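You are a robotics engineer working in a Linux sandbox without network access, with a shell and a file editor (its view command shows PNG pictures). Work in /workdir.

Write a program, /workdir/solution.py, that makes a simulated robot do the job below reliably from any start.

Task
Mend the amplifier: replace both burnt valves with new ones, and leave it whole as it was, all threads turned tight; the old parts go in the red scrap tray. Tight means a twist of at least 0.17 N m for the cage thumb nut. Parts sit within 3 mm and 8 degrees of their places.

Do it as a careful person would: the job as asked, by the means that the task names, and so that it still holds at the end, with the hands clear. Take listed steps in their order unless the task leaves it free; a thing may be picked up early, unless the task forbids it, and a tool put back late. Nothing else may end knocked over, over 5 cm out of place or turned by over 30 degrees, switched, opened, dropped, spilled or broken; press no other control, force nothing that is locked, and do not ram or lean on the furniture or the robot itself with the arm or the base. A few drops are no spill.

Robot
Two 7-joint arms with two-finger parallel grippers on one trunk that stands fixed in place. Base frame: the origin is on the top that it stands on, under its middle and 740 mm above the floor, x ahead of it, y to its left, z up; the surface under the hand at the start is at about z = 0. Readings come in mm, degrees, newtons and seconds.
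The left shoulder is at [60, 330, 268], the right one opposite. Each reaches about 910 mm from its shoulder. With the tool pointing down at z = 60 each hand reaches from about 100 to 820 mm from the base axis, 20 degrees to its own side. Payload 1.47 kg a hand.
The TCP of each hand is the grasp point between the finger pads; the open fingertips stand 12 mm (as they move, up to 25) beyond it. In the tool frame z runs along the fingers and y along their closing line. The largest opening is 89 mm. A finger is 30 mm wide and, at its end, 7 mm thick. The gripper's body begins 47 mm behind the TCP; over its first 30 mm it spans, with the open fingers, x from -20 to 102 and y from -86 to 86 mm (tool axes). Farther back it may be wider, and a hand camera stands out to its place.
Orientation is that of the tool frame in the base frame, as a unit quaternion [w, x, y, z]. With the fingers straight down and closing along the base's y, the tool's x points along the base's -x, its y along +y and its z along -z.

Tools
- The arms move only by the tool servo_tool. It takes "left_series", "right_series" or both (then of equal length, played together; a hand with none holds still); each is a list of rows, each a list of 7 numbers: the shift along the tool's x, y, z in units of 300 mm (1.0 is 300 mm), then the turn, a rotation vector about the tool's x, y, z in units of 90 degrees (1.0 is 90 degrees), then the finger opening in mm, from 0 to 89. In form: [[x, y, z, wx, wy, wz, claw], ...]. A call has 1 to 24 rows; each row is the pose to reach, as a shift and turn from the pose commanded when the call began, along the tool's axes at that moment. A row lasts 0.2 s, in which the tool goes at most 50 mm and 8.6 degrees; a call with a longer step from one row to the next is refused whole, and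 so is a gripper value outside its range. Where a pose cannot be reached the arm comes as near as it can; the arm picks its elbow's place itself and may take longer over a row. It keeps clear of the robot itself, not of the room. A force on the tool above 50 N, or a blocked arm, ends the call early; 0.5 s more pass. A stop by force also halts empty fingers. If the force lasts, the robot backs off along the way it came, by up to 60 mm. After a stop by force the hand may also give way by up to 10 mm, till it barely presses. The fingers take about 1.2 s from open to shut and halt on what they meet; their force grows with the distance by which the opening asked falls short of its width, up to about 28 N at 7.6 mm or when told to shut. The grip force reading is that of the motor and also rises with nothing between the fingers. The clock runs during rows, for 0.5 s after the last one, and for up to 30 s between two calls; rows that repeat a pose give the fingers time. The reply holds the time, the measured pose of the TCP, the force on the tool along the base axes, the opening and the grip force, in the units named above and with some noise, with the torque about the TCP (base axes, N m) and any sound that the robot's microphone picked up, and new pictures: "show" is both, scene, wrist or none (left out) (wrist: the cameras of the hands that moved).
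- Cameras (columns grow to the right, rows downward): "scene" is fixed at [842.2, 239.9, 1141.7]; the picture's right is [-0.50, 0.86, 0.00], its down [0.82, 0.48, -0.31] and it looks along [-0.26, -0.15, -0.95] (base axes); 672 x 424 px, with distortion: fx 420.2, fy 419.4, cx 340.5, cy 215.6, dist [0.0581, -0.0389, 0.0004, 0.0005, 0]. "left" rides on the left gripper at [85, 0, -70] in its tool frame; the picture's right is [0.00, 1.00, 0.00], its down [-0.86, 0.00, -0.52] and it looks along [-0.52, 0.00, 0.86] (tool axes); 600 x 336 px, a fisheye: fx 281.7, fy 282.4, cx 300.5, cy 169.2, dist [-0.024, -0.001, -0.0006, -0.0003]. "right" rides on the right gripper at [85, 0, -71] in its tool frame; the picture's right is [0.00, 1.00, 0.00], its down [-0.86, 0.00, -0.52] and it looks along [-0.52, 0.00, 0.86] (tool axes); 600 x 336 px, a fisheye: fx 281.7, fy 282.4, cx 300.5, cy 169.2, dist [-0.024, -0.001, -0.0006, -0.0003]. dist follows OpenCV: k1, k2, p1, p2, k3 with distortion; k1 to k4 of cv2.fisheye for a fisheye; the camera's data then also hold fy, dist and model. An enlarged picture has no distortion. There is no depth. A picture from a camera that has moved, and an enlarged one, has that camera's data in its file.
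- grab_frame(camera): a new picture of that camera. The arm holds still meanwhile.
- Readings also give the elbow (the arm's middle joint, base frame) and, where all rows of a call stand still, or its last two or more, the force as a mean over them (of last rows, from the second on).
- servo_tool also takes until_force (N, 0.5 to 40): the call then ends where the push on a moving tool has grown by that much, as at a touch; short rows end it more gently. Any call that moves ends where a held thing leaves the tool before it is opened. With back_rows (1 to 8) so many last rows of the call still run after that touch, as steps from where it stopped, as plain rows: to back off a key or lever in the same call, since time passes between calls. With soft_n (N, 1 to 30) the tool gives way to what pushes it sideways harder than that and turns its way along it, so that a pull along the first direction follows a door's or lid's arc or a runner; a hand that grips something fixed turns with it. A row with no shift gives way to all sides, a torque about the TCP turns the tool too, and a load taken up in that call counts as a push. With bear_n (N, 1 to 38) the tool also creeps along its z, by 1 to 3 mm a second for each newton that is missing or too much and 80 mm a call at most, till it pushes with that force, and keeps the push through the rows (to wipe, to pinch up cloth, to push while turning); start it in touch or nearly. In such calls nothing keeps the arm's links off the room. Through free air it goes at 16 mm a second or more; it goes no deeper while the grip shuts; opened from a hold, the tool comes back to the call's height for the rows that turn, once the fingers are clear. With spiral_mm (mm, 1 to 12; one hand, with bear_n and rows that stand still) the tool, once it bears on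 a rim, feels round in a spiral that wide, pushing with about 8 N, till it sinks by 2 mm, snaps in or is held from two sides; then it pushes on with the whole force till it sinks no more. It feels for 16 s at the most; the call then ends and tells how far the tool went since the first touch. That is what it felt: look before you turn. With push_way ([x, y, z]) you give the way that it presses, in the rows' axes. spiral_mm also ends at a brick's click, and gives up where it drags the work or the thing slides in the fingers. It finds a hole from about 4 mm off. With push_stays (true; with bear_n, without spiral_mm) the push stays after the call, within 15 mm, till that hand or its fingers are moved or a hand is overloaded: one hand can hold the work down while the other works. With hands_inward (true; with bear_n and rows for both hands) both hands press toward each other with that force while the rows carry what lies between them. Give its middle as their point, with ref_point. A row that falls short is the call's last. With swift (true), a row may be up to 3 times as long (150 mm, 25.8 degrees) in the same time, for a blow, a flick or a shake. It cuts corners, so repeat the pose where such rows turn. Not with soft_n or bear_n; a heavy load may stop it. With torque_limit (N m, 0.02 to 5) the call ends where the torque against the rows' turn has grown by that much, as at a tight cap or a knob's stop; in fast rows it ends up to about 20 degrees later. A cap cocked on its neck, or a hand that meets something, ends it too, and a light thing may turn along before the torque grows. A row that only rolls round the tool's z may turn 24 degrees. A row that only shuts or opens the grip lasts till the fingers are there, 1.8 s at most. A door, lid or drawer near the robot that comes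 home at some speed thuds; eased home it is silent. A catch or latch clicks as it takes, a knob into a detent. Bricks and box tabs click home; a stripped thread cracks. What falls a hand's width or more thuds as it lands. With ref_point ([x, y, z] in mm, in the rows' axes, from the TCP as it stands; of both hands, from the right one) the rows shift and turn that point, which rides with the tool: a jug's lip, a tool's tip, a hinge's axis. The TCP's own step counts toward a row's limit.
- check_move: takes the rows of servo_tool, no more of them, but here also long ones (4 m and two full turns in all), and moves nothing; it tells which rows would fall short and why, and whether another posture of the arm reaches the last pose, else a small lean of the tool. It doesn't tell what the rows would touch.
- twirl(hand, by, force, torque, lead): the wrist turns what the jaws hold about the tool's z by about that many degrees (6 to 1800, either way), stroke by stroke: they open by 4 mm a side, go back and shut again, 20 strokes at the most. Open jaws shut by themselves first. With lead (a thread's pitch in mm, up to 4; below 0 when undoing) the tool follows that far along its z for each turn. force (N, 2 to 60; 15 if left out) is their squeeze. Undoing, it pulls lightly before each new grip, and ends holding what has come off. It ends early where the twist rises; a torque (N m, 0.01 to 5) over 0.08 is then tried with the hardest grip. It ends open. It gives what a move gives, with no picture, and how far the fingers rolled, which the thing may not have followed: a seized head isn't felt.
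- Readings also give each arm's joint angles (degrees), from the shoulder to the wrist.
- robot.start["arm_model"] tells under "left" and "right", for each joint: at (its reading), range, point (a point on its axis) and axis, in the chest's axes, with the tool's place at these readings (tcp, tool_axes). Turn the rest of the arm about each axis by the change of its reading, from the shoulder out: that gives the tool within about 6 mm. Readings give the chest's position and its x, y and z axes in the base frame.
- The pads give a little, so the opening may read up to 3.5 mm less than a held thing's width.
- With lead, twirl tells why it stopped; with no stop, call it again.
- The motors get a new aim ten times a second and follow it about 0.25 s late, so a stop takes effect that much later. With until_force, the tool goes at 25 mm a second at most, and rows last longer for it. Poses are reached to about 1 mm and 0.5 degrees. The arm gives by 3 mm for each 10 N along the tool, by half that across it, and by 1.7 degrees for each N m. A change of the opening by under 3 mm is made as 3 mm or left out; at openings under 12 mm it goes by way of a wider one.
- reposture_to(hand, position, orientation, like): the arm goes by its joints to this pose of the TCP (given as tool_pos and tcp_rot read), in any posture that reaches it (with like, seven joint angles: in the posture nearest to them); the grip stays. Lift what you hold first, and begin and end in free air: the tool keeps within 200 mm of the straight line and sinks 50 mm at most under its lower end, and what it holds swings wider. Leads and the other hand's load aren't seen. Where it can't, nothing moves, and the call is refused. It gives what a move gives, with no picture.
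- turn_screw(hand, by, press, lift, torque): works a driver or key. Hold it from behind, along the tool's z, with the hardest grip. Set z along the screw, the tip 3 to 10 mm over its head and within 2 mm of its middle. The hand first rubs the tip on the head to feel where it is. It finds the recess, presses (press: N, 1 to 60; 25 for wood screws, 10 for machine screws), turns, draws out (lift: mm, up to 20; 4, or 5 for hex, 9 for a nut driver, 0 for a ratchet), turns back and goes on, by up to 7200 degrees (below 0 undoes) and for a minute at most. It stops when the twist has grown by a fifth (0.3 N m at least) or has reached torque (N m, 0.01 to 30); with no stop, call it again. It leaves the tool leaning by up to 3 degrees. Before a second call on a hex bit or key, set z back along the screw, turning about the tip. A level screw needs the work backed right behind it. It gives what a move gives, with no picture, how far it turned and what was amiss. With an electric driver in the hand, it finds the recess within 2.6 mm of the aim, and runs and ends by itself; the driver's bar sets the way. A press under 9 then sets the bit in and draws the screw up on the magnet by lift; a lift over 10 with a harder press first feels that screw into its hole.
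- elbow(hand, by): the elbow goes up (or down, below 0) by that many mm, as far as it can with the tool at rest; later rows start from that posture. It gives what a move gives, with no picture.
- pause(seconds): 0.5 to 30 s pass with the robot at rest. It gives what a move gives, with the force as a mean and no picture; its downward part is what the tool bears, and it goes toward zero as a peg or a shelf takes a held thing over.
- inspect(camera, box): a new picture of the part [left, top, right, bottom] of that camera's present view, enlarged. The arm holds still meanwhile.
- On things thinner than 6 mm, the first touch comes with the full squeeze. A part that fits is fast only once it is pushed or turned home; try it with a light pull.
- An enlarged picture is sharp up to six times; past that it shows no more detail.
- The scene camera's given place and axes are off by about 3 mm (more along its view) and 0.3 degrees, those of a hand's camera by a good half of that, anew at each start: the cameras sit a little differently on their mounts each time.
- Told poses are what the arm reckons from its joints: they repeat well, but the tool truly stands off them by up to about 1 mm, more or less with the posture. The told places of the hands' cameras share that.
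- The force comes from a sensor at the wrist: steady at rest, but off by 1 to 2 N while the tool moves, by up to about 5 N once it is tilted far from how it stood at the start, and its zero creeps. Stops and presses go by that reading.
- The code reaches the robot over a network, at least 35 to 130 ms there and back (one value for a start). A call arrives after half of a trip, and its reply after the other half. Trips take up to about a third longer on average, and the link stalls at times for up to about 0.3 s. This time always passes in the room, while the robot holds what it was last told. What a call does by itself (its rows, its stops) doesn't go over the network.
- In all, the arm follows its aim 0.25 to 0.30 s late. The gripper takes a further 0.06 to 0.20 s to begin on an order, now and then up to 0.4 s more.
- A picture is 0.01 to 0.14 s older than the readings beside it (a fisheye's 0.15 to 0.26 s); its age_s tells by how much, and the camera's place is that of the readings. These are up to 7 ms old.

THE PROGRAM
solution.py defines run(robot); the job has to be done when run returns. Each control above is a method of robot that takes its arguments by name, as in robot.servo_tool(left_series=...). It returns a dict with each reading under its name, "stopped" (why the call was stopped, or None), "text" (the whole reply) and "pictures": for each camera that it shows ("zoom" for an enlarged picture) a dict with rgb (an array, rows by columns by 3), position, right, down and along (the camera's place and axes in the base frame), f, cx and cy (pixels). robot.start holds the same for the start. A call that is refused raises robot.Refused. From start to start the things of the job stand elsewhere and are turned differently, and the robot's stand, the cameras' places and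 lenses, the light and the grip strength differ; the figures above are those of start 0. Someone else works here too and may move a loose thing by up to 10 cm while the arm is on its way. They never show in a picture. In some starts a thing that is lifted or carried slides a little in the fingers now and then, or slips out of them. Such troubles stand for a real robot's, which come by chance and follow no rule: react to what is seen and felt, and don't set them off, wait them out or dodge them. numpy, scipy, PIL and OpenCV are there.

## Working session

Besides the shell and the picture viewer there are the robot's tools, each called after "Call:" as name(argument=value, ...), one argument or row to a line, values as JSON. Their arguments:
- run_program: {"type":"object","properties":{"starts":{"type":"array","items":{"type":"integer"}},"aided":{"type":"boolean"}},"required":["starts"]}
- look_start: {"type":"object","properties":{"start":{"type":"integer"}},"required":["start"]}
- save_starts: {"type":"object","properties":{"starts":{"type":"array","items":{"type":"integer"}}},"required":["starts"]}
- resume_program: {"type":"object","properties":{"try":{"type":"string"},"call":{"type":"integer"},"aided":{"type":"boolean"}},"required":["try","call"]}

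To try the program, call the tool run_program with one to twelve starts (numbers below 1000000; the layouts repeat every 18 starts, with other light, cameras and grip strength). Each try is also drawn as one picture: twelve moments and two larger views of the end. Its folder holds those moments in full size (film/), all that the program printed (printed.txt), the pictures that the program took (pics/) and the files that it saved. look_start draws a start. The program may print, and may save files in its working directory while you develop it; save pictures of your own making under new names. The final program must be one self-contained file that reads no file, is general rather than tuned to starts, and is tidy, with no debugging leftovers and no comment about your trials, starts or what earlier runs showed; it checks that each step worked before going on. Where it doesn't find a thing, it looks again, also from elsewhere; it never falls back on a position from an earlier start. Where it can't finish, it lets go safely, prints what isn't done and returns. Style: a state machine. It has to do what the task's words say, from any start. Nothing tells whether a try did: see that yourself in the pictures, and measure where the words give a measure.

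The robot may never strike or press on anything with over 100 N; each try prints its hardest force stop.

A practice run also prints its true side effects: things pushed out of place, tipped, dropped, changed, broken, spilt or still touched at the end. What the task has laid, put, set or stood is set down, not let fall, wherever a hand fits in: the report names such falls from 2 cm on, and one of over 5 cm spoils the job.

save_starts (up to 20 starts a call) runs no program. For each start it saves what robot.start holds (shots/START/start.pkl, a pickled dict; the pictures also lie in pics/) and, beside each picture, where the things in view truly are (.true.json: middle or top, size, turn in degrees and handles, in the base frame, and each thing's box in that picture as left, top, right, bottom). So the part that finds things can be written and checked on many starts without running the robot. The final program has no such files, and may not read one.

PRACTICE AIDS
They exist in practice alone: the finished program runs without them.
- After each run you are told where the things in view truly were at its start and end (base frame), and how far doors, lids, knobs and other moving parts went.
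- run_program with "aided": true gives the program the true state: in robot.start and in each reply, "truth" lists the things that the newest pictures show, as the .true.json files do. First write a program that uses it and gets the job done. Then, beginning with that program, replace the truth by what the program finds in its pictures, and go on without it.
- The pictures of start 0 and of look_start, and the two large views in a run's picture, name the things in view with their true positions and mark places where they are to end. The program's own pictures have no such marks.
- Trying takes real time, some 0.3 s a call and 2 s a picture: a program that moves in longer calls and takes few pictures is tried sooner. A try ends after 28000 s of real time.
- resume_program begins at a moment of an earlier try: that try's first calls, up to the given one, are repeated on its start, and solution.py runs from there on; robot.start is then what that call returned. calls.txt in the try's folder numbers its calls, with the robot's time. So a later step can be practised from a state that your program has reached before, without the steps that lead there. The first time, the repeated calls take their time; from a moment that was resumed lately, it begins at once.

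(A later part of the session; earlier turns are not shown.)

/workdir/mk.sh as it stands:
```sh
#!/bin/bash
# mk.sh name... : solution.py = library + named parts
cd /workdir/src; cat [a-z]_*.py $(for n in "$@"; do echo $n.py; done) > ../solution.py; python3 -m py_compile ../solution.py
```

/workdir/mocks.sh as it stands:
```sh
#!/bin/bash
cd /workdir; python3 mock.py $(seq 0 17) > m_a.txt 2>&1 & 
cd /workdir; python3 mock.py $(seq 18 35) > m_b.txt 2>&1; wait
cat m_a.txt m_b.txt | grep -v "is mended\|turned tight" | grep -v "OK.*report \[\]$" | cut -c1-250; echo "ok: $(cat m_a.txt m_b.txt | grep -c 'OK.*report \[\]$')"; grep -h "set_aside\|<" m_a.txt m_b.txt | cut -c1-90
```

```bash
cd /workdir; grep -v "furnish\|truth" runs/058_start184/trace.txt | grep -v "inspe" | cut -c1-200 | tail -100
```

```text
== survey (call 0) real 4s ['loose', 'loose', 'missing', 'scrapped', 'scrapped', 'mended', 'mended']
#1 t=680.5 (3r) servo l[7] [420.2,380.2,360.3] F[-0.5,0.2,0.8] T[-0.03,-0.07,0.0] op 88.8/0.0 j[-12,-22,4,-9]
#2 t=682.6 (3r) servo r[7] [579.8,-302.4,387.3] F[-0.2,0.2,-0.3] T[-0.02,-0.03,0.02] op 88.8/0.2 j[7,10,-5,93]
#4 t=684.8 (3r) servo r[7] [419.1,-379.4,360.4] F[-0.1,0.3,-0.3] T[-0.04,-0.01,0.0] op 88.8/0.0 j[9,-23,-13,-3]
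#5 t=687.0 (4r) servo l[8] [560.1,163.0,387.6] F[-0.7,0.2,1.0] T[-0.01,-0.1,0.0] op 88.8/0.1 j[-3,13,26,112]
#7 t=689.8 (5r) servo l[10] [600.7,482.7,386.3] F[-0.6,0.0,0.8] T[0.01,-0.09,-0.01] op 88.8/0.1 j[-27,21,16,77]
#9 t=689.8 (1r) grab_ scene
== measure (call 9) real 30s ['loose', 'loose', 'missing', 'scrapped', 'scrapped', 'mended', 'mended']
#10 t=695.2 (9r) servo l[12] [464.5,94.2,248.0] F[-0.7,0.1,1.1] T[0.0,-0.1,-0.01] op 88.8/0.2 j[-6,-1,35,47]
#12 t=697.4 (4r) servo l[7] [489.4,143.3,248.0] F[-0.5,0.2,0.9] T[-0.01,-0.08,-0.01] op 88.8/0.1 j[-6,-1,30,-49]
     fit measure post_outline sup 0.78 seen 1.00 moved [0.0, 0.4, 0.0] 0.0deg -> [500.3,107.0,142.5] yaw 84.3 z[-0.0,0.0,1.0]
#14 t=700.0 (5r) servo l[6] [449.7,-32.8,248.2] F[-0.5,0.0,0.6] T[0.01,-0.06,-0.02] op 88.8/0.1 j[7,14,40,54]
#16 t=702.2 (3r) servo l[7] [484.2,9.4,248.3] F[-0.4,0.1,0.9] T[-0.01,-0.06,-0.01] op 88.8/0.0 j[-5,16,47,-39]
#17 t=704.0 (3r) repos l[0] [484.0,10.2,246.1] F[-0.7,-0.1,0.6] T[0.02,-0.09,0.0] op 88.8/0.0 j[37,11,0,-48]
     fit measure post_outline sup 0.70 seen 1.00 moved [0.1, -0.0, 0.0] 0.0deg -> [486.9,-28.8,142.5] yaw 84.3 z[-0.0,0.0,1.0]
== search_seats (call 18) real 59s ['loose', 'loose', 'missing', 'scrapped', 'scrapped', 'mended', 'mended']
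== search_near (call 18) real 59s ['loose', 'loose', 'missing', 'scrapped', 'scrapped', 'mended', 'mended']
#19 t=707.5 (5r) servo l[10] [322.9,256.7,314.2] F[-0.5,0.3,0.8] T[-0.01,-0.07,-0.01] op 88.8/0.0 j[15,-41,1,74]
#21 t=710.3 (4r) servo l[10] [305.0,210.5,313.5] F[-0.3,0.0,0.9] T[0.0,-0.03,0.0] op 88.8/0.1 j[61,-46,-23,-56]
#22 t=711.8 (3r) repos l[0] [304.7,210.2,313.3] F[-0.5,0.1,0.8] T[0.0,-0.07,-0.01] op 88.8/0.0 j[26,-41,0,-75]
      likely cage [[254, 171, 0], [222, 175, 0], [186, 183, 0], [282, 183, 0], [210, 203, 0], [242, 199, 0], [154, 187, 0], [174, 211, 0]]
#24 t=716.3 (7r) servo l[18] [244.6,151.5,242.7] F[-0.4,0.2,0.9] T[-0.02,-0.05,-0.01] op 88.8/0.0 j[-16,-65,41,70]
#25 t=718.3 (4r) repos l[0] [245.0,151.0,243.2] F[-0.9,0.1,1.0] T[0.0,-0.13,0.0] op 88.8/0.0 j[43,-45,1,109]
#27 t=723.0 (8r) servo l[19] [261.2,191.9,242.9] F[-0.5,0.1,1.0] T[0.0,-0.05,-0.01] op 88.8/0.0 j[91,-66,-38,-36]
#28 t=724.9 (3r) repos l[0] [261.6,191.8,242.4] F[-0.2,0.0,0.8] T[0.0,-0.04,0.01] op 88.8/0.0 j[35,-48,0,-75]
      shape 0.45 mid [235. 189.  47.] [234.3,186.8,1.0] yaw 168.3 z[0.009,0.038,0.999] 0s
#30 t=729.1 (7r) servo l[15] [143.8,191.7,218.9] F[-0.4,0.1,0.8] T[0.01,-0.05,-0.01] op 88.8/0.0 j[62,-71,-2,-120]
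#32 t=734.0 (8r) servo l[20] [319.2,154.9,219.4] F[-0.4,0.0,0.8] T[0.01,-0.05,-0.01] op 88.8/0.0 j[8,-34,23,0]
#33 t=735.3 (3r) repos l[0] [319.1,155.1,219.4] F[-0.5,0.1,0.8] T[0.02,-0.07,-0.01] op 88.8/0.2 j[33,-31,1,12]
#35 t=737.1 (3r) servo l[5] [310.5,238.7,219.3] F[-0.5,0.0,1.1] T[0.01,-0.08,-0.01] op 88.8/0.1 j[16,-42,4,50]
#37 t=739.1 (3r) servo l[5] [237.3,279.1,219.3] F[-0.3,-0.1,0.7] T[0.03,-0.05,-0.01] op 88.8/0.0 j[1,-66,11,93]
#38 t=740.2 (2r) repos l[0] [237.4,279.6,219.1] F[-0.2,0.1,0.8] T[0.0,-0.03,0.0] op 88.8/0.1 j[17,-64,-1,105]
      shape 0.73 mid [237. 189.  47.] [236.8,189.8,0.6] yaw 167.2 z[-0.006,-0.008,1.0] 1s
     fit fit_loose_cage cage_edges sup 0.77 seen 0.84 moved [-0.5, 1.8, 0.0] 1.2deg -> [236.1,191.2,0.0] yaw 168.3 z[-0.0,-0.0,1.0]
      roughness 0.032 z [-0. -0.  1.]
      roughness 0.045 z [ 0.  0. -1.]
      cage (array([236.1, 191.2,  46.3]), '[236.1,191.2,0.0] yaw 168.3 z[-0.0,-0.0,1.0]')
== fetch_part (call 39) real 132s ['loose', 'loose', 'loose', 'scrapped', 'scrapped', 'mended', 'mended']
== rescue_cage (call 39) real 132s ['loose', 'loose', 'loose', 'scrapped', 'scrapped', 'mended', 'mended']
#40 t=744.2 (7r) servo l[8] [420.0,380.3,360.4] F[-0.4,0.1,0.7] T[-0.01,-0.05,-0.01] op 88.8/0.0 j[44,-30,-38,10]
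#41 t=746.1 (4r) repos l[0] [420.4,380.0,359.3] F[-0.6,-0.1,0.8] T[0.03,-0.08,-0.01] op 88.8/0.1 j[-7,-22,0,-8]
== plan_drag (call 41) real 148s ['loose', 'loose', 'loose', 'scrapped', 'scrapped', 'mended', 'mended']
== drag_cage (call 41) real 149s ['loose', 'loose', 'loose', 'scrapped', 'scrapped', 'mended', 'mended']
#42 t=754.0 (12r) servo l[10] [234.1,183.6,150.5] F[-0.5,0.3,0.9] T[0.02,-0.06,0.03] op 88.8/0.1 j[-4,-58,21,68]
#43 t=755.2 (2r) repos l[0] [234.9,183.0,150.6] F[-0.6,0.5,1.0] T[0.0,-0.08,0.03] op 88.8/0.0 j[18,-55,0,82]
#44 t=756.3 (1r) servo l[2] [234.4,182.7,122.5] F[-0.4,0.5,1.0] T[0.01,-0.06,0.02] op 88.8/0.0 j[19,-51,0,79]
#45 t=758.2 (4r) servo l[7] [234.2,182.7,109.4] F[-0.9,0.0,1.6] T[0.08,-0.06,0.02] op 88.8/0.2 j[20,-48,0,77] until_force=2 stopped in row 6 (left hand): FORCE
#46 t=760.6 (7r) servo l[9] [233.4,244.7,108.7] F[-0.4,-3.3,12.0] T[-0.04,-0.25,0.0] op 89.5/1.9 j[15,-38,-11,46] bear_n=12
#47 t=762.6 (4r) servo l[7] [230.4,244.8,153.9] F[-0.4,0.4,1.3] T[0.02,-0.09,0.02] op 88.8/0.1 j[13,-44,-10,50]
== find_again (call 47) real 179s ['loose', 'loose', 'loose', 'scrapped', 'scrapped', 'mended', 'mended']
#48 t=764.3 (3r) servo l[5] [222.7,233.9,238.3] F[-0.5,-0.1,1.0] T[0.03,-0.07,-0.01] op 88.8/0.1 j[16,-63,10,66]
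#49 t=765.4 (2r) repos l[0] [224.5,234.5,243.0] F[-0.5,-0.1,0.9] T[0.02,-0.09,0.0] op 88.8/0.1 j[31,-62,-1,77]
#51 t=769.4 (7r) servo l[16] [241.0,272.5,243.0] F[-0.9,0.0,0.9] T[0.01,-0.12,-0.01] op 88.8/0.1 j[75,-79,-33,-32]
#52 t=771.4 (4r) repos l[0] [240.8,272.4,243.0] F[-0.6,0.1,0.8] T[-0.02,-0.09,0.0] op 88.8/0.0 j[18,-62,0,-75]
      shape 0.84 mid [239. 251.  47.] [239.2,250.0,1.0] yaw 139.1 z[0.002,0.013,1.0] 0s
#54 t=775.5 (7r) servo l[15] [259.9,308.1,232.1] F[-0.5,-0.1,1.3] T[-0.01,-0.13,-0.01] op 88.8/0.0 j[-51,-59,46,87]
#55 t=777.6 (4r) repos l[0] [259.9,308.0,232.2] F[-0.5,0.3,1.3] T[-0.08,-0.14,0.0] op 88.8/0.2 j[10,-38,2,125]
#57 t=780.5 (5r) servo l[11] [327.0,225.6,219.1] F[-0.5,0.0,0.9] T[0.01,-0.06,-0.01] op 88.8/0.1 j[44,-39,-20,18]
#58 t=781.8 (2r) repos l[0] [327.0,225.8,219.2] F[-0.4,-0.1,1.1] T[0.03,-0.05,0.0] op 88.8/0.1 j[22,-37,0,6]
#60 t=783.4 (2r) servo l[4] [330.0,256.4,219.3] F[-0.4,-0.1,0.9] T[0.03,-0.05,-0.01] op 88.8/0.0 j[15,-39,0,19]
#62 t=785.5 (3r) servo l[7] [232.4,341.1,219.3] F[-0.4,-0.5,0.9] T[0.08,-0.06,0.0] op 88.8/0.1 j[-15,-69,8,82]
#63 t=786.5 (2r) repos l[0] [232.7,340.9,219.3] F[-0.3,-0.2,1.1] T[0.05,-0.04,-0.02] op 88.8/0.0 j[-5,-68,1,89]
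      shape 0.77 mid [239. 251.  49.] [236.9,249.0,2.4] yaw 139.1 z[0.037,0.052,0.998] 1s
     fit fit_loose_cage cage_edges sup 0.87 seen 1.00 moved [1.2, -0.5, -0.0] 0.3deg -> [239.7,250.9,0.0] yaw 138.8 z[0.0,0.0,1.0]
      roughness 0.034 z [0. 0. 1.]
      roughness 0.045 z [-0. -0. -1.]
      cage (array([239.7, 250.9,  46.3]), '[239.7,250.9,0.0] yaw 138.8 z[0.0,0.0,1.0]')
== fetch_part (call 64) real 228s ['loose', 'loose', 'loose', 'scrapped', 'scrapped', 'mended', 'mended']
== lift_part (call 64) real 228s ['loose', 'loose', 'loose', 'scrapped', 'scrapped', 'mended', 'mended']
#65 t=790.1 (6r) servo l[9] [239.5,251.4,134.7] F[-0.4,-0.1,0.7] T[0.03,-0.05,0.0] op 72.2/0.0 j[40,-60,-19,-3]
#66 t=791.3 (2r) repos l[0] [240.1,250.9,134.7] F[-0.3,-0.1,0.7] T[0.04,-0.03,0.0] op 72.2/0.2 j[24,-57,0,-17]
     fit sight cage_outline sup 0.99 seen 1.00 moved [-0.1, -0.4, 0.0] 0.0deg -> [239.6,250.5,0.0] yaw 138.8 z[0.0,0.0,1.0]
#68 t=792.3 (2r) servo l[1] [240.1,250.9,134.9] F[-0.7,-0.3,0.8] T[0.06,-0.1,0.0] op 72.2/0.0 j[24,-57,0,-17]
#69 t=794.9 (4r) servo l[10] [239.2,250.8,85.1] F[-0.6,-0.4,0.8] T[0.07,-0.07,-0.01] op 72.2/0.0 j[24,-49,0,-17] until_force=5
#70 t=796.4 (3r) servo l[1] [239.4,250.7,85.2] F[-0.5,-0.6,1.0] T[0.06,-0.05,-0.01] op 52.2/27.4 j[24,-49,0,-17]
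#71 t=797.6 (3r) servo l[3] [239.5,251.0,125.0] F[-0.5,0.0,-1.4] T[0.02,-0.08,-0.01] op 52.2/28.2 j[24,-57,0,-17]
== fit_cage (call 71) real 250s ['loose', 'loose', 'held', 'scrapped', 'scrapped', 'mended', 'mended']
#72 t=801.9 (10r) servo l[17] [493.4,39.2,256.9] F[-0.3,0.0,-1.0] T[0.01,-0.04,0.01] op 52.2/27.8 j[35,9,-1,-62]
     fit see_load cage_outline sup 0.96 seen 0.94 moved [-0.6, 0.5, -0.5] 0.0deg -> [493.1,39.1,171.2] yaw 84.4 z[-0.004,0.003,1.0]
#74 t=802.8 (2r) servo l[1] [494.4,39.2,257.7] F[-0.7,-0.2,-1.2] T[0.03,-0.09,-0.01] op 52.2/28.4 j[35,9,-1,-62]
#75 t=807.5 (13r) servo l[20] [494.2,39.0,157.4] F[-0.4,-0.3,-1.2] T[0.05,-0.06,0.01] op 52.2/27.6 j[34,14,0,-62] until_force=5
#76 t=808.3 (2r) servo l[1] [494.4,39.0,153.9] F[-0.4,-0.1,-1.0] T[0.01,-0.04,0.0] op 52.2/27.5 j[34,14,0,-62]
#77 t=810.9 (7r) servo l[9] [494.1,38.7,135.4] F[-0.2,-0.4,-0.7] T[0.09,-0.01,0.0] op 52.2/27.8 j[34,16,0,-62] until_force=3 stopped in row 9 (left hand): FORCE
#78 t=812.2 (3r) servo l[1] [494.2,38.7,135.4] F[-0.2,-0.1,1.2] T[0.03,-0.02,0.0] op 72.5/0.1 j[34,16,0,-62]
#79 t=815.2 (6r) servo l[7] [494.4,38.9,195.2] F[-0.3,-0.3,0.8] T[0.07,-0.04,0.0] op 72.5/0.1 j[34,12,0,-62] until_force=6
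== check_seat (call 79) real 294s ['loose', 'loose', 'mended', 'scrapped', 'scrapped', 'mended', 'mended']
     fit sight cage_outline sup 0.87 seen 1.00 moved [0.8, 0.1, 0.2] 0.0deg -> [494.3,39.2,50.2] yaw 84.4 z[-0.0,0.0,1.0]
== fetch_part (call 80) real 295s ['loose', 'loose', 'mended', 'scrapped', 'scrapped', 'mended', 'mended']
== lift_part (call 80) real 298s ['loose', 'loose', 'mended', 'scrapped', 'scrapped', 'mended', 'mended']
#81 t=821.8 (11r) servo l[16] [459.2,295.9,77.4] F[-0.2,-0.2,0.7] T[0.05,-0.01,-0.01] op 44.4/0.0 j[17,2,-12,4]
     fit sight nut_outline sup 0.87 seen 1.00 moved [-0.7, -0.9, 0.0] 0.0deg -> [458.3,295.1,0.0] yaw 0.0 z[0.0,-0.0,1.0]
#83 t=822.8 (1r) servo l[1] [458.1,295.0,77.2] F[-0.2,-0.2,1.0] T[0.03,-0.03,-0.01] op 44.4/0.0 j[17,2,-12,4]
#84 t=825.4 (3r) servo l[10] [457.9,295.0,27.6] F[-0.4,-0.1,0.7] T[0.02,-0.05,-0.01] op 44.4/0.1 j[16,10,-11,1] until_force=5
#85 t=826.8 (3r) servo l[1] [457.8,295.0,27.7] F[-0.5,-0.3,0.9] T[0.06,-0.06,-0.01] op 23.3/27.4 j[16,10,-11,1]
#86 t=828.1 (4r) servo l[3] [458.6,295.3,67.3] F[-0.3,-0.5,0.4] T[0.1,-0.05,-0.01] op 23.3/28.2 j[17,4,-12,4]
== fit_nut (call 86) real 321s ['held', 'loose', 'mended', 'scrapped', 'scrapped', 'mended', 'mended']
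```

View /workdir/runs/058_start184/film.png

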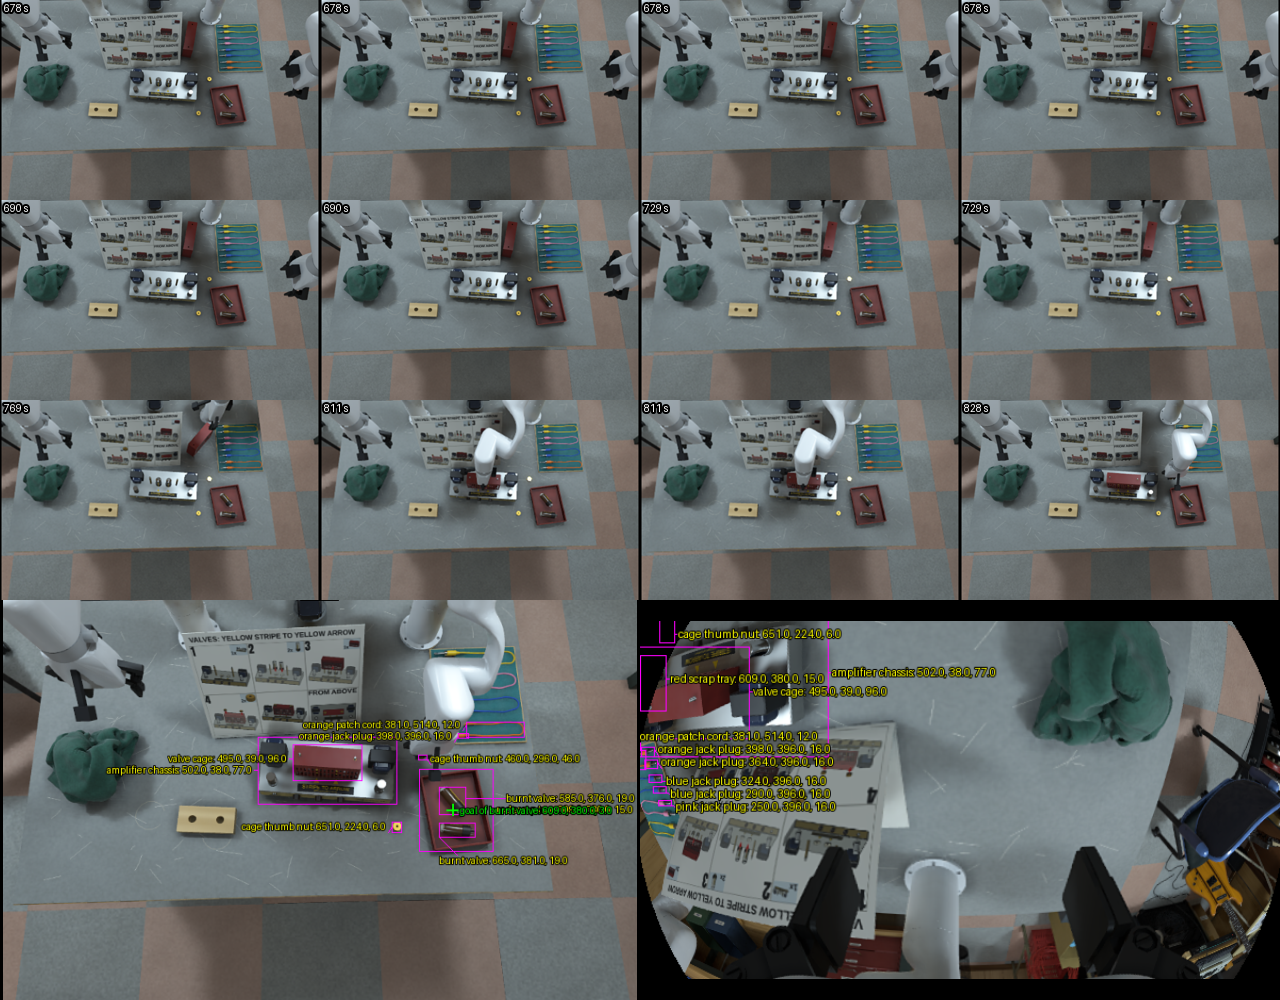

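```bash
cd /workdir && export OMP_NUM_THREADS=1 && ./mk.sh && cp solution.py old/solution_clean_e.py && rm -rf old/src_clean_e && cp -r src old/src_clean_e && awk 'length>120{print FILENAME": "FNR": "length}' solution.py; python3 - <<'EOF'
import ast,re,collections
s=open('solution.py').read(); t=ast.parse(s)
words=collections.Counter(re.findall(r'[A-Za-z_]\w*',s))
names=set()
for n in ast.walk(t):
    if isinstance(n,(ast.FunctionDef,ast.ClassDef)): names.add(n.name)
    if isinstance(n,ast.Name) and isinstance(n.ctx,ast.Store) and n.id.isupper(): names.add(n.id)
    if isinstance(n,(ast.Import,ast.ImportFrom)):
        for a in n.names: names.add((a.asname or a.name).split('.')[0])
print('unused:',[n for n in names if words[n]<2 and not n.startswith('__')])
print('suspicious:',re.findall(r'(?i)\bopen\(|pickle|truth|debug|todo|trial|start \d+|imwrite',s))
print(len(s.splitlines()),'lines')
EOF
./mocks.sh 2>&1 | tail -8
```

```text
unused: []
suspicious: ['trial', 'trial', 'trial', 'trial', 'trial', 'trial', 'trial', 'trial']
2829 lines
ok: 36
13 OK sim 551s calls 255+1 cpu 16s roll_away set_aside fetch_part[410, 42] fetch_part[422,
16 OK sim 582s calls 283+1 cpu 17s roll_away roll_away set_aside fetch_part[434, 18] fetch
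30 OK sim 553s calls 254+1 cpu 15s roll_away set_aside fetch_part[350, -150] fetch_part[45
31 OK sim 557s calls 255+2 cpu 16s roll_away set_aside fetch_part[410, 42] fetch_part[422,
```

```bash
cd /workdir && grep -n -i "trial" solution.py; cmp solution.py old/solution_clean_e.py && echo same
```

```text
682:            trials = mean + random.standard_normal((500, 6)) @ root.T
683:            trials[0] = mean
684:            cells = np.clip(np.rint((trials @ J.T) / reach * 30 + 30).astype(int), 0, 60)
686:            merit -= 0.01 * np.sum(((moved + trials) / np.maximum(slack, 1e-6)) ** 2, 1)
687:            best = trials[np.argsort(-merit)[:40]]
1004:                trial = Pose(best[1].p + shift * step[:3], from_rotvec(twist * step[3:]) @ best[1].R)
1005:                best = max(best, (merit(trial), trial), key=lambda pair: pair[0])
same
```

Call:
run_program(
  starts=[204,205,206,207,208,209,210,211,212,213],
  aided=false,
)

```text
start 204: the program ran to its end; ended at 677 s after 361 calls; force stops 0; side effects: none; picture: runs/059_start204/film.png
truly, at the start (base frame, mm): amplifier chassis middle [585.0, 65.0, 77.0], turned 98.0 degrees; valve cage middle [579.0, 64.0, 96.0], turned 98.0 degrees; new valve middle [596.0, -294.0, 54.0], turned 87.0 degrees; new valve middle [601.0, -220.0, 54.0], turned 87.0 degrees; cage thumb nut middle [588.0, -3.0, 149.0], turned 98.0 degrees; cage thumb nut middle [569.0, 131.0, 149.0], turned 98.0 degrees; burnt valve middle [582.0, 38.0, 84.0], turned 98.0 degrees; burnt valve middle [575.0, 90.0, 84.0], turned 98.0 degrees; red scrap tray top [612.0, 371.0, 3.0], turned 96.0 degrees; amplifier leaflet middle [221.0, 31.0, 133.0], turned 105.0 degrees
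truly, at the end (base frame, mm): amplifier chassis middle [585.0, 65.0, 77.0], turned 98.0 degrees; valve cage middle [579.0, 65.0, 96.0], turned 98.0 degrees; new valve middle [583.0, 38.0, 84.0], turned 98.0 degrees; new valve middle [575.0, 90.0, 84.0], turned 98.0 degrees; cage thumb nut middle [588.0, -3.0, 149.0], turned -55.0 degrees; cage thumb nut middle [569.0, 131.0, 149.0], turned -67.0 degrees; burnt valve middle [643.0, 363.0, 19.0], turned 68.0 degrees; burnt valve middle [576.0, 376.0, 19.0], turned -36.0 degrees; red scrap tray top [612.0, 371.0, 3.0], turned 96.0 degrees; green band t-shirt middle [411.0, -544.0, 46.0], its own corners (two of the hem, then the upper outer ends) [[313.0, -501.0, 2.0], [345.0, -520.0, 1.0], [315.0, -584.0, 30.0], [315.0, -569.0, 4.0]], the middle of its top edge [470.0, -565.0, 79.0], 13% lying open; orange jack plug middle [348.0, 446.0, 16.0], turned 1.0 degrees; orange jack plug middle [314.0, 446.0, 16.0], turned 0.0 degrees; blue jack plug middle [274.0, 446.0, 16.0], turned 178.0 degrees; blue jack plug middle [240.0, 446.0, 16.0], turned 1.0 degrees; red scrap tray middle [612.0, 371.0, 15.0], turned 96.0 degrees; orange patch cord middle [331.0, 564.0, 12.0]
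pull_valve: the amplifier is not where it was
A thumb nut is turned tight with 0.34 N m.
A thumb nut is turned tight with 0.26 N m.
The amplifier is mended.

start 205: the program ran to its end; ended at 682 s after 356 calls; force stops 0; side effects: none; picture: runs/059_start205/film.png
truly, at the start (base frame, mm): amplifier chassis middle [541.0, 87.0, 77.0], turned 135.0 degrees; valve cage middle [537.0, 83.0, 96.0], turned 135.0 degrees; new valve middle [654.0, -310.0, 15.0], turned -76.0 degrees; new valve middle [458.0, -209.0, 16.0], turned -50.0 degrees; cage thumb nut middle [585.0, 35.0, 149.0], turned 135.0 degrees; cage thumb nut middle [488.0, 130.0, 149.0], turned 135.0 degrees; burnt valve middle [555.0, 64.0, 84.0], turned 135.0 degrees; burnt valve middle [518.0, 101.0, 84.0], turned 135.0 degrees; red scrap tray top [552.0, 415.0, 3.0], turned 92.0 degrees; amplifier leaflet middle [226.0, 91.0, 133.0], turned 92.0 degrees; orange jack plug middle [348.0, 446.0, 16.0], turned 1.0 degrees; red scrap tray middle [552.0, 415.0, 15.0], turned 92.0 degrees; orange jack plug middle [314.0, 446.0, 16.0], turned 0.0 degrees
truly, at the end (base frame, mm): amplifier chassis middle [541.0, 87.0, 77.0], turned 135.0 degrees; valve cage middle [536.0, 82.0, 96.0], turned 136.0 degrees; new valve middle [518.0, 101.0, 84.0], turned 136.0 degrees; new valve middle [556.0, 65.0, 84.0], turned 135.0 degrees; cage thumb nut middle [585.0, 35.0, 148.0], turned -39.0 degrees; cage thumb nut middle [488.0, 130.0, 148.0], turned -30.0 degrees; burnt valve middle [500.0, 411.0, 19.0], turned -24.0 degrees; burnt valve middle [582.0, 410.0, 19.0], turned -30.0 degrees; red scrap tray top [552.0, 415.0, 3.0], turned 92.0 degrees; green band t-shirt middle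 [411.0, -544.0, 46.0], its own corners (two of the hem, then the upper outer ends) [[313.0, -501.0, 2.0], [345.0, -520.0, 1.0], [315.0, -584.0, 30.0], [315.0, -569.0, 4.0]], the middle of its top edge [470.0, -565.0, 79.0], 13% lying open; orange jack plug middle [348.0, 446.0, 16.0], turned 1.0 degrees; orange jack plug middle [314.0, 446.0, 16.0], turned 0.0 degrees; red scrap tray middle [552.0, 415.0, 15.0], turned 92.0 degrees; blue jack plug middle [274.0, 446.0, 16.0], turned 178.0 degrees; blue jack plug middle [240.0, 446.0, 16.0], turned 1.0 degrees; orange patch cord middle [331.0, 564.0, 12.0]
A thumb nut is turned tight with 0.30 N m.
A thumb nut is turned tight with 0.36 N m.
The amplifier is mended.

start 206: the program ran to its end; ended at 630 s after 326 calls; force stops 0; side effects: none; picture: runs/059_start206/film.png
truly, at the start (base frame, mm): amplifier chassis middle [463.0, 96.0, 77.0], turned 89.0 degrees; valve cage middle [456.0, 96.0, 96.0], turned 89.0 degrees; new valve middle [545.0, -296.0, 54.0], turned 95.0 degrees; new valve middle [659.0, -199.0, 15.0], turned -90.0 degrees; cage thumb nut middle [455.0, 28.0, 149.0], turned 89.0 degrees; cage thumb nut middle [457.0, 164.0, 149.0], turned 89.0 degrees; burnt valve middle [456.0, 70.0, 84.0], turned 89.0 degrees; burnt valve middle [456.0, 122.0, 84.0], turned 89.0 degrees; red scrap tray top [559.0, 403.0, 3.0], turned 90.0 degrees; amplifier leaflet middle [167.0, 6.0, 133.0], turned 91.0 degrees; valve block middle [542.0, -259.0, 12.0], turned 95.0 degrees
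truly, at the end (base frame, mm): amplifier chassis middle [463.0, 96.0, 77.0], turned 89.0 degrees; valve cage middle [456.0, 97.0, 96.0], turned 89.0 degrees; new valve middle [457.0, 122.0, 84.0], turned 89.0 degrees; new valve middle [457.0, 70.0, 84.0], turned 89.0 degrees; cage thumb nut middle [455.0, 28.0, 149.0], turned -84.0 degrees; cage thumb nut middle [457.0, 164.0, 149.0], turned -84.0 degrees; burnt valve middle [584.0, 398.0, 18.0], turned -1.0 degrees; burnt valve middle [508.0, 394.0, 19.0], turned -33.0 degrees; red scrap tray top [559.0, 403.0, 3.0], turned 90.0 degrees; green band t-shirt middle [362.0, -544.0, 46.0], its own corners (two of the hem, then the upper outer ends) [[263.0, -501.0, 2.0], [295.0, -519.0, 1.0], [265.0, -583.0, 30.0], [265.0, -569.0, 4.0]], the middle of its top edge [420.0, -565.0, 79.0], 13% lying open; orange jack plug middle [298.0, 446.0, 16.0], turned 1.0 degrees; red scrap tray middle [559.0, 403.0, 15.0], turned 90.0 degrees; orange jack plug middle [264.0, 446.0, 16.0], turned 0.0 degrees; valve block middle [542.0, -259.0, 12.0], turned 95.0 degrees; blue jack plug middle [224.0, 446.0, 16.0], turned 178.0 degrees; orange patch cord middle [281.0, 564.0, 12.0]
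A thumb nut is turned tight with 0.28 N m.
A thumb nut is turned tight with 0.40 N m.
The amplifier is mended.

start 207: the program ran to its end; ended at 689 s after 341 calls; force stops 0; side effects: none; picture: runs/059_start207/film.png
truly, at the start (base frame, mm): amplifier chassis middle [522.0, 124.0, 77.0], turned 74.0 degrees; valve cage middle [515.0, 125.0, 96.0], turned 74.0 degrees; new valve middle [650.0, -261.0, 54.0], turned 98.0 degrees; new valve middle [713.0, -220.0, 16.0], turned -9.0 degrees; cage thumb nut middle [497.0, 60.0, 149.0], turned 74.0 degrees; cage thumb nut middle [534.0, 191.0, 149.0], turned 74.0 degrees; burnt valve middle [508.0, 100.0, 84.0], turned 74.0 degrees; burnt valve middle [522.0, 151.0, 84.0], turned 74.0 degrees; red scrap tray top [680.0, 431.0, 3.0], turned 87.0 degrees; amplifier leaflet middle [269.0, 163.0, 133.0], turned 87.0 degrees; green band t-shirt middle [461.0, -494.0, 46.0], its own corners (two of the hem, then the upper outer ends) [[363.0, -451.0, 2.0], [395.0, -470.0, 1.0], [365.0, -534.0, 30.0], [365.0, -519.0, 4.0]], the middle of its top edge [520.0, -515.0, 79.0], 13% lying open; valve block middle [645.0, -225.0, 12.0], turned 98.0 degrees; orange jack plug middle [364.0, 496.0, 16.0], turned 0.0 degrees; orange jack plug middle [398.0, 496.0, 16.0], turned 1.0 degrees; blue jack plug middle [324.0, 496.0, 16.0], turned 178.0 degrees; blue jack plug middle [290.0, 496.0, 16.0], turned 1.0 degrees
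truly, at the end (base frame, mm): amplifier chassis middle [522.0, 124.0, 77.0], turned 74.0 degrees; valve cage middle [515.0, 125.0, 96.0], turned 74.0 degrees; new valve middle [523.0, 150.0, 84.0], turned 74.0 degrees; new valve middle [508.0, 101.0, 84.0], turned 74.0 degrees; cage thumb nut middle [497.0, 60.0, 148.0], turned -118.0 degrees; cage thumb nut middle [534.0, 191.0, 148.0], turned -112.0 degrees; burnt valve middle [627.0, 436.0, 19.0], turned 50.0 degrees; burnt valve middle [696.0, 432.0, 19.0], turned -42.0 degrees; red scrap tray top [680.0, 431.0, 3.0], turned 87.0 degrees; green band t-shirt middle [461.0, -494.0, 46.0], its own corners (two of the hem, then the upper outer ends) [[363.0, -451.0, 2.0], [395.0, -470.0, 1.0], [365.0, -534.0, 30.0], [365.0, -519.0, 4.0]], the middle of its top edge [520.0, -515.0, 79.0], 13% lying open; orange jack plug middle [398.0, 496.0, 16.0], turned 1.0 degrees; orange jack plug middle [364.0, 496.0, 16.0], turned 0.0 degrees; blue jack plug middle [324.0, 496.0, 16.0], turned 178.0 degrees; amplifier leaflet middle [269.0, 163.0, 133.0], turned 87.0 degrees; blue jack plug middle [290.0, 496.0, 16.0], turned 1.0 degrees; pink jack plug middle [250.0, 496.0, 16.0], turned 178.0 degrees
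A thumb nut is turned tight with 0.38 N m.
lift_part: the left fingers shut to 12 mm on the thumb nut
A thumb nut is turned tight with 0.31 N m.
The amplifier is mended.

start 208: the program ran to its end; ended at 912 s after 485 calls; force stops 0; side effects: none; picture: runs/059_start208/film.png
truly, at the start (base frame, mm): amplifier chassis middle [503.0, 77.0, 77.0], turned 68.0 degrees; valve cage middle [497.0, 79.0, 96.0], turned 68.0 degrees; new valve middle [643.0, -323.0, 15.0], turned -29.0 degrees; new valve middle [491.0, -335.0, 15.0], turned -72.0 degrees; cage thumb nut middle [472.0, 16.0, 149.0], turned 68.0 degrees; cage thumb nut middle [522.0, 142.0, 149.0], turned 68.0 degrees; burnt valve middle [487.0, 55.0, 84.0], turned 68.0 degrees; burnt valve middle [506.0, 103.0, 84.0], turned 68.0 degrees; red scrap tray top [518.0, 426.0, 3.0], turned 82.0 degrees; amplifier leaflet middle [231.0, 126.0, 133.0], turned 93.0 degrees; orange jack plug middle [348.0, 446.0, 16.0], turned 1.0 degrees; orange jack plug middle [314.0, 446.0, 16.0], turned 0.0 degrees; blue jack plug middle [274.0, 446.0, 16.0], turned 178.0 degrees; blue jack plug middle [240.0, 446.0, 16.0], turned 1.0 degrees; pink jack plug middle [200.0, 446.0, 16.0], turned 178.0 degrees
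truly, at the end (base frame, mm): amplifier chassis middle [503.0, 77.0, 77.0], turned 68.0 degrees; valve cage middle [497.0, 79.0, 96.0], turned 68.0 degrees; new valve middle [507.0, 103.0, 84.0], turned 68.0 degrees; new valve middle [488.0, 55.0, 84.0], turned 68.0 degrees; cage thumb nut middle [472.0, 16.0, 148.0], turned -103.0 degrees; cage thumb nut middle [522.0, 142.0, 149.0], turned -125.0 degrees; burnt valve middle [466.0, 422.0, 19.0], turned 168.0 degrees; burnt valve middle [527.0, 422.0, 19.0], turned -36.0 degrees; red scrap tray top [518.0, 426.0, 3.0], turned 82.0 degrees; green band t-shirt middle [411.0, -544.0, 46.0], its own corners (two of the hem, then the upper outer ends) [[313.0, -501.0, 2.0], [345.0, -520.0, 1.0], [315.0, -584.0, 30.0], [315.0, -569.0, 4.0]], the middle of its top edge [470.0, -565.0, 79.0], 13% lying open; orange jack plug middle [348.0, 446.0, 16.0], turned 1.0 degrees; orange jack plug middle [314.0, 446.0, 16.0], turned 0.0 degrees; red scrap tray middle [518.0, 426.0, 15.0], turned 82.0 degrees; blue jack plug middle [274.0, 446.0, 16.0], turned 178.0 degrees; blue jack plug middle [240.0, 446.0, 16.0], turned 1.0 degrees; orange patch cord middle [331.0, 564.0, 12.0]
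fit_cage: the cage has slipped out of the left hand
stand_cage: the cage has slipped out of the left hand
A thumb nut is turned tight with 0.37 N m.
A thumb nut is turned tight with 0.36 N m.
The amplifier is mended.

start 209: the program ran to its end; ended at 2881 s after 1636 calls; force stops 0; side effects: none; picture: runs/059_start209/film.png
truly, at the start (base frame, mm): amplifier chassis middle [475.0, 80.0, 77.0], turned 92.0 degrees; valve cage middle [469.0, 80.0, 96.0], turned 92.0 degrees; new valve middle [544.0, -262.0, 54.0], turned 79.0 degrees; new valve middle [558.0, -189.0, 54.0], turned 79.0 degrees; cage thumb nut middle [471.0, 12.0, 149.0], turned 92.0 degrees; cage thumb nut middle [467.0, 148.0, 149.0], turned 92.0 degrees; burnt valve middle [470.0, 54.0, 84.0], turned 92.0 degrees; burnt valve middle [468.0, 106.0, 84.0], turned 92.0 degrees; red scrap tray top [581.0, 387.0, 3.0], turned 104.0 degrees; amplifier leaflet middle [222.0, 22.0, 133.0], turned 75.0 degrees; valve block middle [551.0, -226.0, 12.0], turned 79.0 degrees
truly, at the end (base frame, mm): amplifier chassis middle [476.0, 80.0, 77.0], turned 92.0 degrees; valve cage middle [470.0, 81.0, 96.0], turned 92.0 degrees; new valve middle [471.0, 54.0, 84.0], turned 92.0 degrees; new valve middle [469.0, 106.0, 84.0], turned 92.0 degrees; cage thumb nut middle [614.0, 221.0, 6.0], turned 144.0 degrees; cage thumb nut middle [557.0, 83.0, 12.0], turned 157.0 degrees; burnt valve middle [537.0, 369.0, 19.0], turned 17.0 degrees; burnt valve middle [628.0, 393.0, 19.0], turned 122.0 degrees; red scrap tray top [581.0, 387.0, 3.0], turned 104.0 degrees; orange jack plug middle [348.0, 446.0, 16.0], turned 1.0 degrees; orange jack plug middle [314.0, 446.0, 16.0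], turned 0.0 degrees; green band t-shirt middle [412.0, -544.0, 46.0], its own corners (two of the hem, then the upper outer ends) [[313.0, -501.0, 2.0], [345.0, -519.0, 1.0], [315.0, -583.0, 30.0], [315.0, -569.0, 4.0]], the middle of its top edge [470.0, -565.0, 79.0], 13% lying open; blue jack plug middle [274.0, 446.0, 16.0], turned 178.0 degrees; red scrap tray middle [581.0, 387.0, 15.0], turned 104.0 degrees; blue jack plug middle [240.0, 446.0, 16.0], turned 1.0 degrees; orange patch cord middle [331.0, 564.0, 12.0]
park: the cage has slipped out of the left hand
fit_nut: the thumb nut has slipped out of the left hand
fit_nut: the thumb nut has slipped out of the left hand
fit_nut: the thumb nut has slipped out of the left hand
search_table: the thumb nut is not found
search_table: the left hand was stopped: it presses on something
search_table: the right hand finds no way to [ 420. -380.  360.]
survey: the right hand finds no way to [ 420. -380.  360.]
survey: the right hand finds no way to [ 420. -380.  360.]
survey: the right hand finds no way to [ 420. -380.  360.]
survey: the right hand finds no way to [ 420. -380.  360.]
survey: the right hand finds no way to [ 420. -380.  360.]
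survey: the right hand finds no way to [ 420. -380.  360.]
Not done: thumb nut (missing), thumb nut (loose)

start 210: the program ran to its end; ended at 723 s after 364 calls; force stops 0; side effects: none; picture: runs/059_start210/film.png
truly, at the start (base frame, mm): amplifier chassis middle [536.0, 140.0, 77.0], turned 82.0 degrees; valve cage middle [529.0, 140.0, 96.0], turned 82.0 degrees; new valve middle [590.0, -282.0, 15.0], turned -99.0 degrees; new valve middle [591.0, -75.0, 15.0], turned 91.0 degrees; cage thumb nut middle [520.0, 73.0, 149.0], turned 82.0 degrees; cage thumb nut middle [539.0, 208.0, 149.0], turned 82.0 degrees; burnt valve middle [526.0, 115.0, 84.0], turned 82.0 degrees; burnt valve middle [533.0, 166.0, 84.0], turned 82.0 degrees; red scrap tray top [565.0, 472.0, 3.0], turned 55.0 degrees; green band t-shirt middle [461.0, -494.0, 46.0], its own corners (two of the hem, then the upper outer ends) [[363.0, -451.0, 2.0], [395.0, -470.0, 1.0], [365.0, -534.0, 30.0], [365.0, -519.0, 4.0]], the middle of its top edge [520.0, -515.0, 79.0], 13% lying open; amplifier leaflet middle [274.0, 146.0, 133.0], turned 84.0 degrees; valve block middle [622.0, -183.0, 12.0], turned 88.0 degrees
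truly, at the end (base frame, mm): amplifier chassis middle [535.0, 140.0, 77.0], turned 82.0 degrees; valve cage middle [529.0, 140.0, 96.0], turned 82.0 degrees; new valve middle [526.0, 115.0, 84.0], turned 82.0 degrees; new valve middle [533.0, 166.0, 84.0], turned 82.0 degrees; cage thumb nut middle [520.0, 73.0, 148.0], turned -79.0 degrees; cage thumb nut middle [538.0, 208.0, 149.0], turned -14.0 degrees; burnt valve middle [546.0, 472.0, 18.0], turned 142.0 degrees; burnt valve middle [589.0, 445.0, 19.0], turned 115.0 degrees; red scrap tray top [565.0, 472.0, 3.0], turned 55.0 degrees; green band t-shirt middle [461.0, -494.0, 46.0], its own corners (two of the hem, then the upper outer ends) [[363.0, -451.0, 2.0], [395.0, -470.0, 1.0], [365.0, -534.0, 30.0], [365.0, -519.0, 4.0]], the middle of its top edge [520.0, -515.0, 79.0], 13% lying open; orange jack plug middle [398.0, 496.0, 16.0], turned 1.0 degrees; orange jack plug middle [364.0, 496.0, 16.0], turned 0.0 degrees; blue jack plug middle [324.0, 496.0, 16.0], turned 178.0 degrees; blue jack plug middle [290.0, 496.0, 16.0], turned 1.0 degrees; amplifier leaflet middle [274.0, 146.0, 133.0], turned 84.0 degrees; red scrap tray middle [565.0, 472.0, 15.0], turned 55.0 degrees
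A thumb nut is turned tight with 0.34 N m.
A thumb nut is turned tight with 0.29 N m.
The amplifier is mended.

start 211: the program ran to its end; ended at 463 s after 267 calls; force stops 0; side effects: none; picture: runs/059_start211/film.png
truly, at the start (base frame, mm): amplifier chassis middle [568.0, 68.0, 77.0], turned 88.0 degrees; valve cage middle [561.0, 69.0, 96.0], turned 88.0 degrees; new valve middle [665.0, -236.0, 15.0], turned -3.0 degrees; new valve middle [604.0, -138.0, 40.0], turned -40.0 degrees; cage thumb nut middle [559.0, 1.0, 149.0], turned 88.0 degrees; cage thumb nut middle [563.0, 137.0, 149.0], turned 88.0 degrees; burnt valve middle [560.0, 43.0, 84.0], turned 88.0 degrees; burnt valve middle [562.0, 95.0, 84.0], turned 88.0 degrees; red scrap tray top [563.0, 417.0, 3.0], turned 55.0 degrees; amplifier leaflet middle [220.0, 0.0, 133.0], turned 83.0 degrees; valve block middle [602.0, -242.0, 12.0], turned 85.0 degrees
truly, at the end (base frame, mm): amplifier chassis middle [568.0, 68.0, 77.0], turned 88.0 degrees; valve cage middle [561.0, 69.0, 96.0], turned 88.0 degrees; new valve middle [665.0, -236.0, 15.0], turned -3.0 degrees; new valve middle [604.0, -138.0, 40.0], turned -40.0 degrees; cage thumb nut middle [559.0, 1.0, 149.0], turned 88.0 degrees; cage thumb nut middle [588.0, 206.0, 62.0], turned -95.0 degrees; burnt valve middle [560.0, 43.0, 84.0], turned 88.0 degrees; burnt valve middle [562.0, 95.0, 84.0], turned 88.0 degrees; red scrap tray top [563.0, 417.0, 3.0], turned 55.0 degrees; yellow jack plug middle [92.0, 446.0, 16.0], turned 0.0 degrees; yellow jack plug middle [126.0, 446.0, 16.0], turned 1.0 degrees; amplifier leaflet middle [220.0, 0.0, 133.0], turned 83.0 degrees; pink jack plug middle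 [166.0, 446.0, 16.0], turned 1.0 degrees; pink jack plug middle [200.0, 446.0, 16.0], turned 178.0 degrees; green band t-shirt middle [412.0, -544.0, 46.0], its own corners (two of the hem, then the upper outer ends) [[313.0, -501.0, 2.0], [345.0, -519.0, 1.0], [315.0, -583.0, 30.0], [315.0, -569.0, 4.0]], the middle of its top edge [470.0, -565.0, 79.0], 13% lying open; blue jack plug middle [240.0, 446.0, 16.0], turned 1.0 degrees
park: the thumb nut has slipped out of the left hand
lift_part: the left fingers shut to 0 mm on the thumb nut
search_table: the left hand finds no way to [420. 380. 360.]
survey: the left hand finds no way to [420. 380. 360.]
survey: the left hand finds no way to [420. 380. 360.]
survey: the left hand finds no way to [420. 380. 360.]
survey: the left hand finds no way to [420. 380. 360.]
survey: the left hand finds no way to [420. 380. 360.]
survey: the left hand finds no way to [420. 380. 360.]
Not done: thumb nut (missing), thumb nut (fitted), cage (fitted), burnt valve (fitted), burnt valve (fitted), new valve (missing), new valve (missing)

start 212: the program ran to its end; ended at 718 s after 354 calls; force stops 0; side effects: none; picture: runs/059_start212/film.png
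truly, at the start (base frame, mm): amplifier chassis middle [617.0, 23.0, 77.0], turned 74.0 degrees; valve cage middle [611.0, 25.0, 96.0], turned 74.0 degrees; new valve middle [573.0, -300.0, 15.0], turned -1.0 degrees; new valve middle [631.0, -416.0, 15.0], turned -92.0 degrees; cage thumb nut middle [593.0, -41.0, 149.0], turned 74.0 degrees; cage thumb nut middle [629.0, 90.0, 149.0], turned 74.0 degrees; burnt valve middle [604.0, 0.0, 84.0], turned 74.0 degrees; burnt valve middle [618.0, 50.0, 84.0], turned 74.0 degrees; red scrap tray top [622.0, 369.0, 3.0], turned 58.0 degrees; amplifier leaflet middle [269.0, 104.0, 133.0], turned 92.0 degrees; orange jack plug middle [364.0, 396.0, 16.0], turned 0.0 degrees; orange jack plug middle [398.0, 396.0, 16.0], turned 1.0 degrees; blue jack plug middle [324.0, 396.0, 16.0], turned 178.0 degrees; blue jack plug middle [290.0, 396.0, 16.0], turned 1.0 degrees; pink jack plug middle [250.0, 396.0, 16.0], turned 178.0 degrees
truly, at the end (base frame, mm): amplifier chassis middle [617.0, 23.0, 77.0], turned 74.0 degrees; valve cage middle [612.0, 24.0, 96.0], turned 75.0 degrees; new valve middle [605.0, -1.0, 84.0], turned 74.0 degrees; new valve middle [618.0, 50.0, 84.0], turned 74.0 degrees; cage thumb nut middle [593.0, -41.0, 149.0], turned -100.0 degrees; cage thumb nut middle [629.0, 90.0, 149.0], turned -118.0 degrees; burnt valve middle [630.0, 352.0, 19.0], turned 130.0 degrees; burnt valve middle [576.0, 384.0, 19.0], turned 123.0 degrees; red scrap tray top [622.0, 369.0, 3.0], turned 58.0 degrees; orange jack plug middle [398.0, 396.0, 16.0], turned 1.0 degrees; orange jack plug middle [364.0, 396.0, 16.0], turned 0.0 degrees; blue jack plug middle [324.0, 396.0, 16.0], turned 178.0 degrees; blue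 jack plug middle [290.0, 396.0, 16.0], turned 1.0 degrees; orange patch cord middle [381.0, 514.0, 12.0]; green band t-shirt middle [462.0, -594.0, 46.0], its own corners (two of the hem, then the upper outer ends) [[363.0, -551.0, 2.0], [395.0, -569.0, 1.0], [365.0, -633.0, 30.0], [365.0, -619.0, 4.0]], the middle of its top edge [520.0, -615.0, 79.0], 13% lying open; pink jack plug middle [250.0, 396.0, 16.0], turned 178.0 degrees
A thumb nut is turned tight with 0.33 N m.
A thumb nut is turned tight with 0.29 N m.
The amplifier is mended.

start 213: the program ran to its end; ended at 716 s after 408 calls; force stops 0; side effects: none; picture: runs/059_start213/film.png
truly, at the start (base frame, mm): amplifier chassis middle [653.0, 92.0, 77.0], turned 85.0 degrees; valve cage middle [647.0, 93.0, 96.0], turned 85.0 degrees; new valve middle [601.0, -313.0, 54.0], turned 95.0 degrees; new valve middle [480.0, -233.0, 15.0], turned -79.0 degrees; cage thumb nut middle [641.0, 25.0, 149.0], turned 85.0 degrees; cage thumb nut middle [653.0, 161.0, 149.0], turned 85.0 degrees; burnt valve middle [644.0, 67.0, 84.0], turned 85.0 degrees; burnt valve middle [649.0, 119.0, 84.0], turned 85.0 degrees; red scrap tray top [589.0, 417.0, 3.0], turned 85.0 degrees; amplifier leaflet middle [219.0, 75.0, 133.0], turned 94.0 degrees; orange jack plug middle [348.0, 446.0, 16.0], turned 1.0 degrees; orange jack plug middle [314.0, 446.0, 16.0], turned 0.0 degrees; blue jack plug middle [274.0, 446.0, 16.0], turned 178.0 degrees; blue jack plug middle [240.0, 446.0, 16.0], turned 1.0 degrees; pink jack plug middle [200.0, 446.0, 16.0], turned 178.0 degrees; red scrap tray middle [589.0, 417.0, 15.0], turned 85.0 degrees
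truly, at the end (base frame, mm): amplifier chassis middle [653.0, 92.0, 77.0], turned 85.0 degrees; valve cage middle [647.0, 93.0, 96.0], turned 85.0 degrees; new valve middle [650.0, 119.0, 84.0], turned 85.0 degrees; new valve middle [645.0, 67.0, 84.0], turned 85.0 degrees; cage thumb nut middle [641.0, 25.0, 148.0], turned -80.0 degrees; cage thumb nut middle [653.0, 161.0, 149.0], turned -105.0 degrees; burnt valve middle [519.0, 407.0, 18.0], turned -8.0 degrees; burnt valve middle [612.0, 426.0, 19.0], turned -47.0 degrees; red scrap tray top [589.0, 417.0, 3.0], turned 85.0 degrees; green band t-shirt middle [411.0, -544.0, 46.0], its own corners (two of the hem, then the upper outer ends) [[313.0, -501.0, 2.0], [345.0, -520.0, 1.0], [315.0, -584.0, 30.0], [315.0, -569.0, 4.0]], the middle of its top edge [470.0, -565.0, 79.0], 13% lying open; orange jack plug middle [348.0, 446.0, 16.0], turned 1.0 degrees; orange jack plug middle [314.0, 446.0, 16.0], turned 0.0 degrees; blue jack plug middle [274.0, 446.0, 16.0], turned 178.0 degrees; red scrap tray middle [589.0, 417.0, 15.0], turned 85.0 degrees; blue jack plug middle [240.0, 446.0, 16.0], turned 1.0 degrees; orange patch cord middle [331.0, 564.0, 12.0]
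park: the cage has slipped out of the left hand
A thumb nut is turned tight with 0.30 N m.
A thumb nut is turned tight with 0.35 N m.
The amplifier is mended.
```

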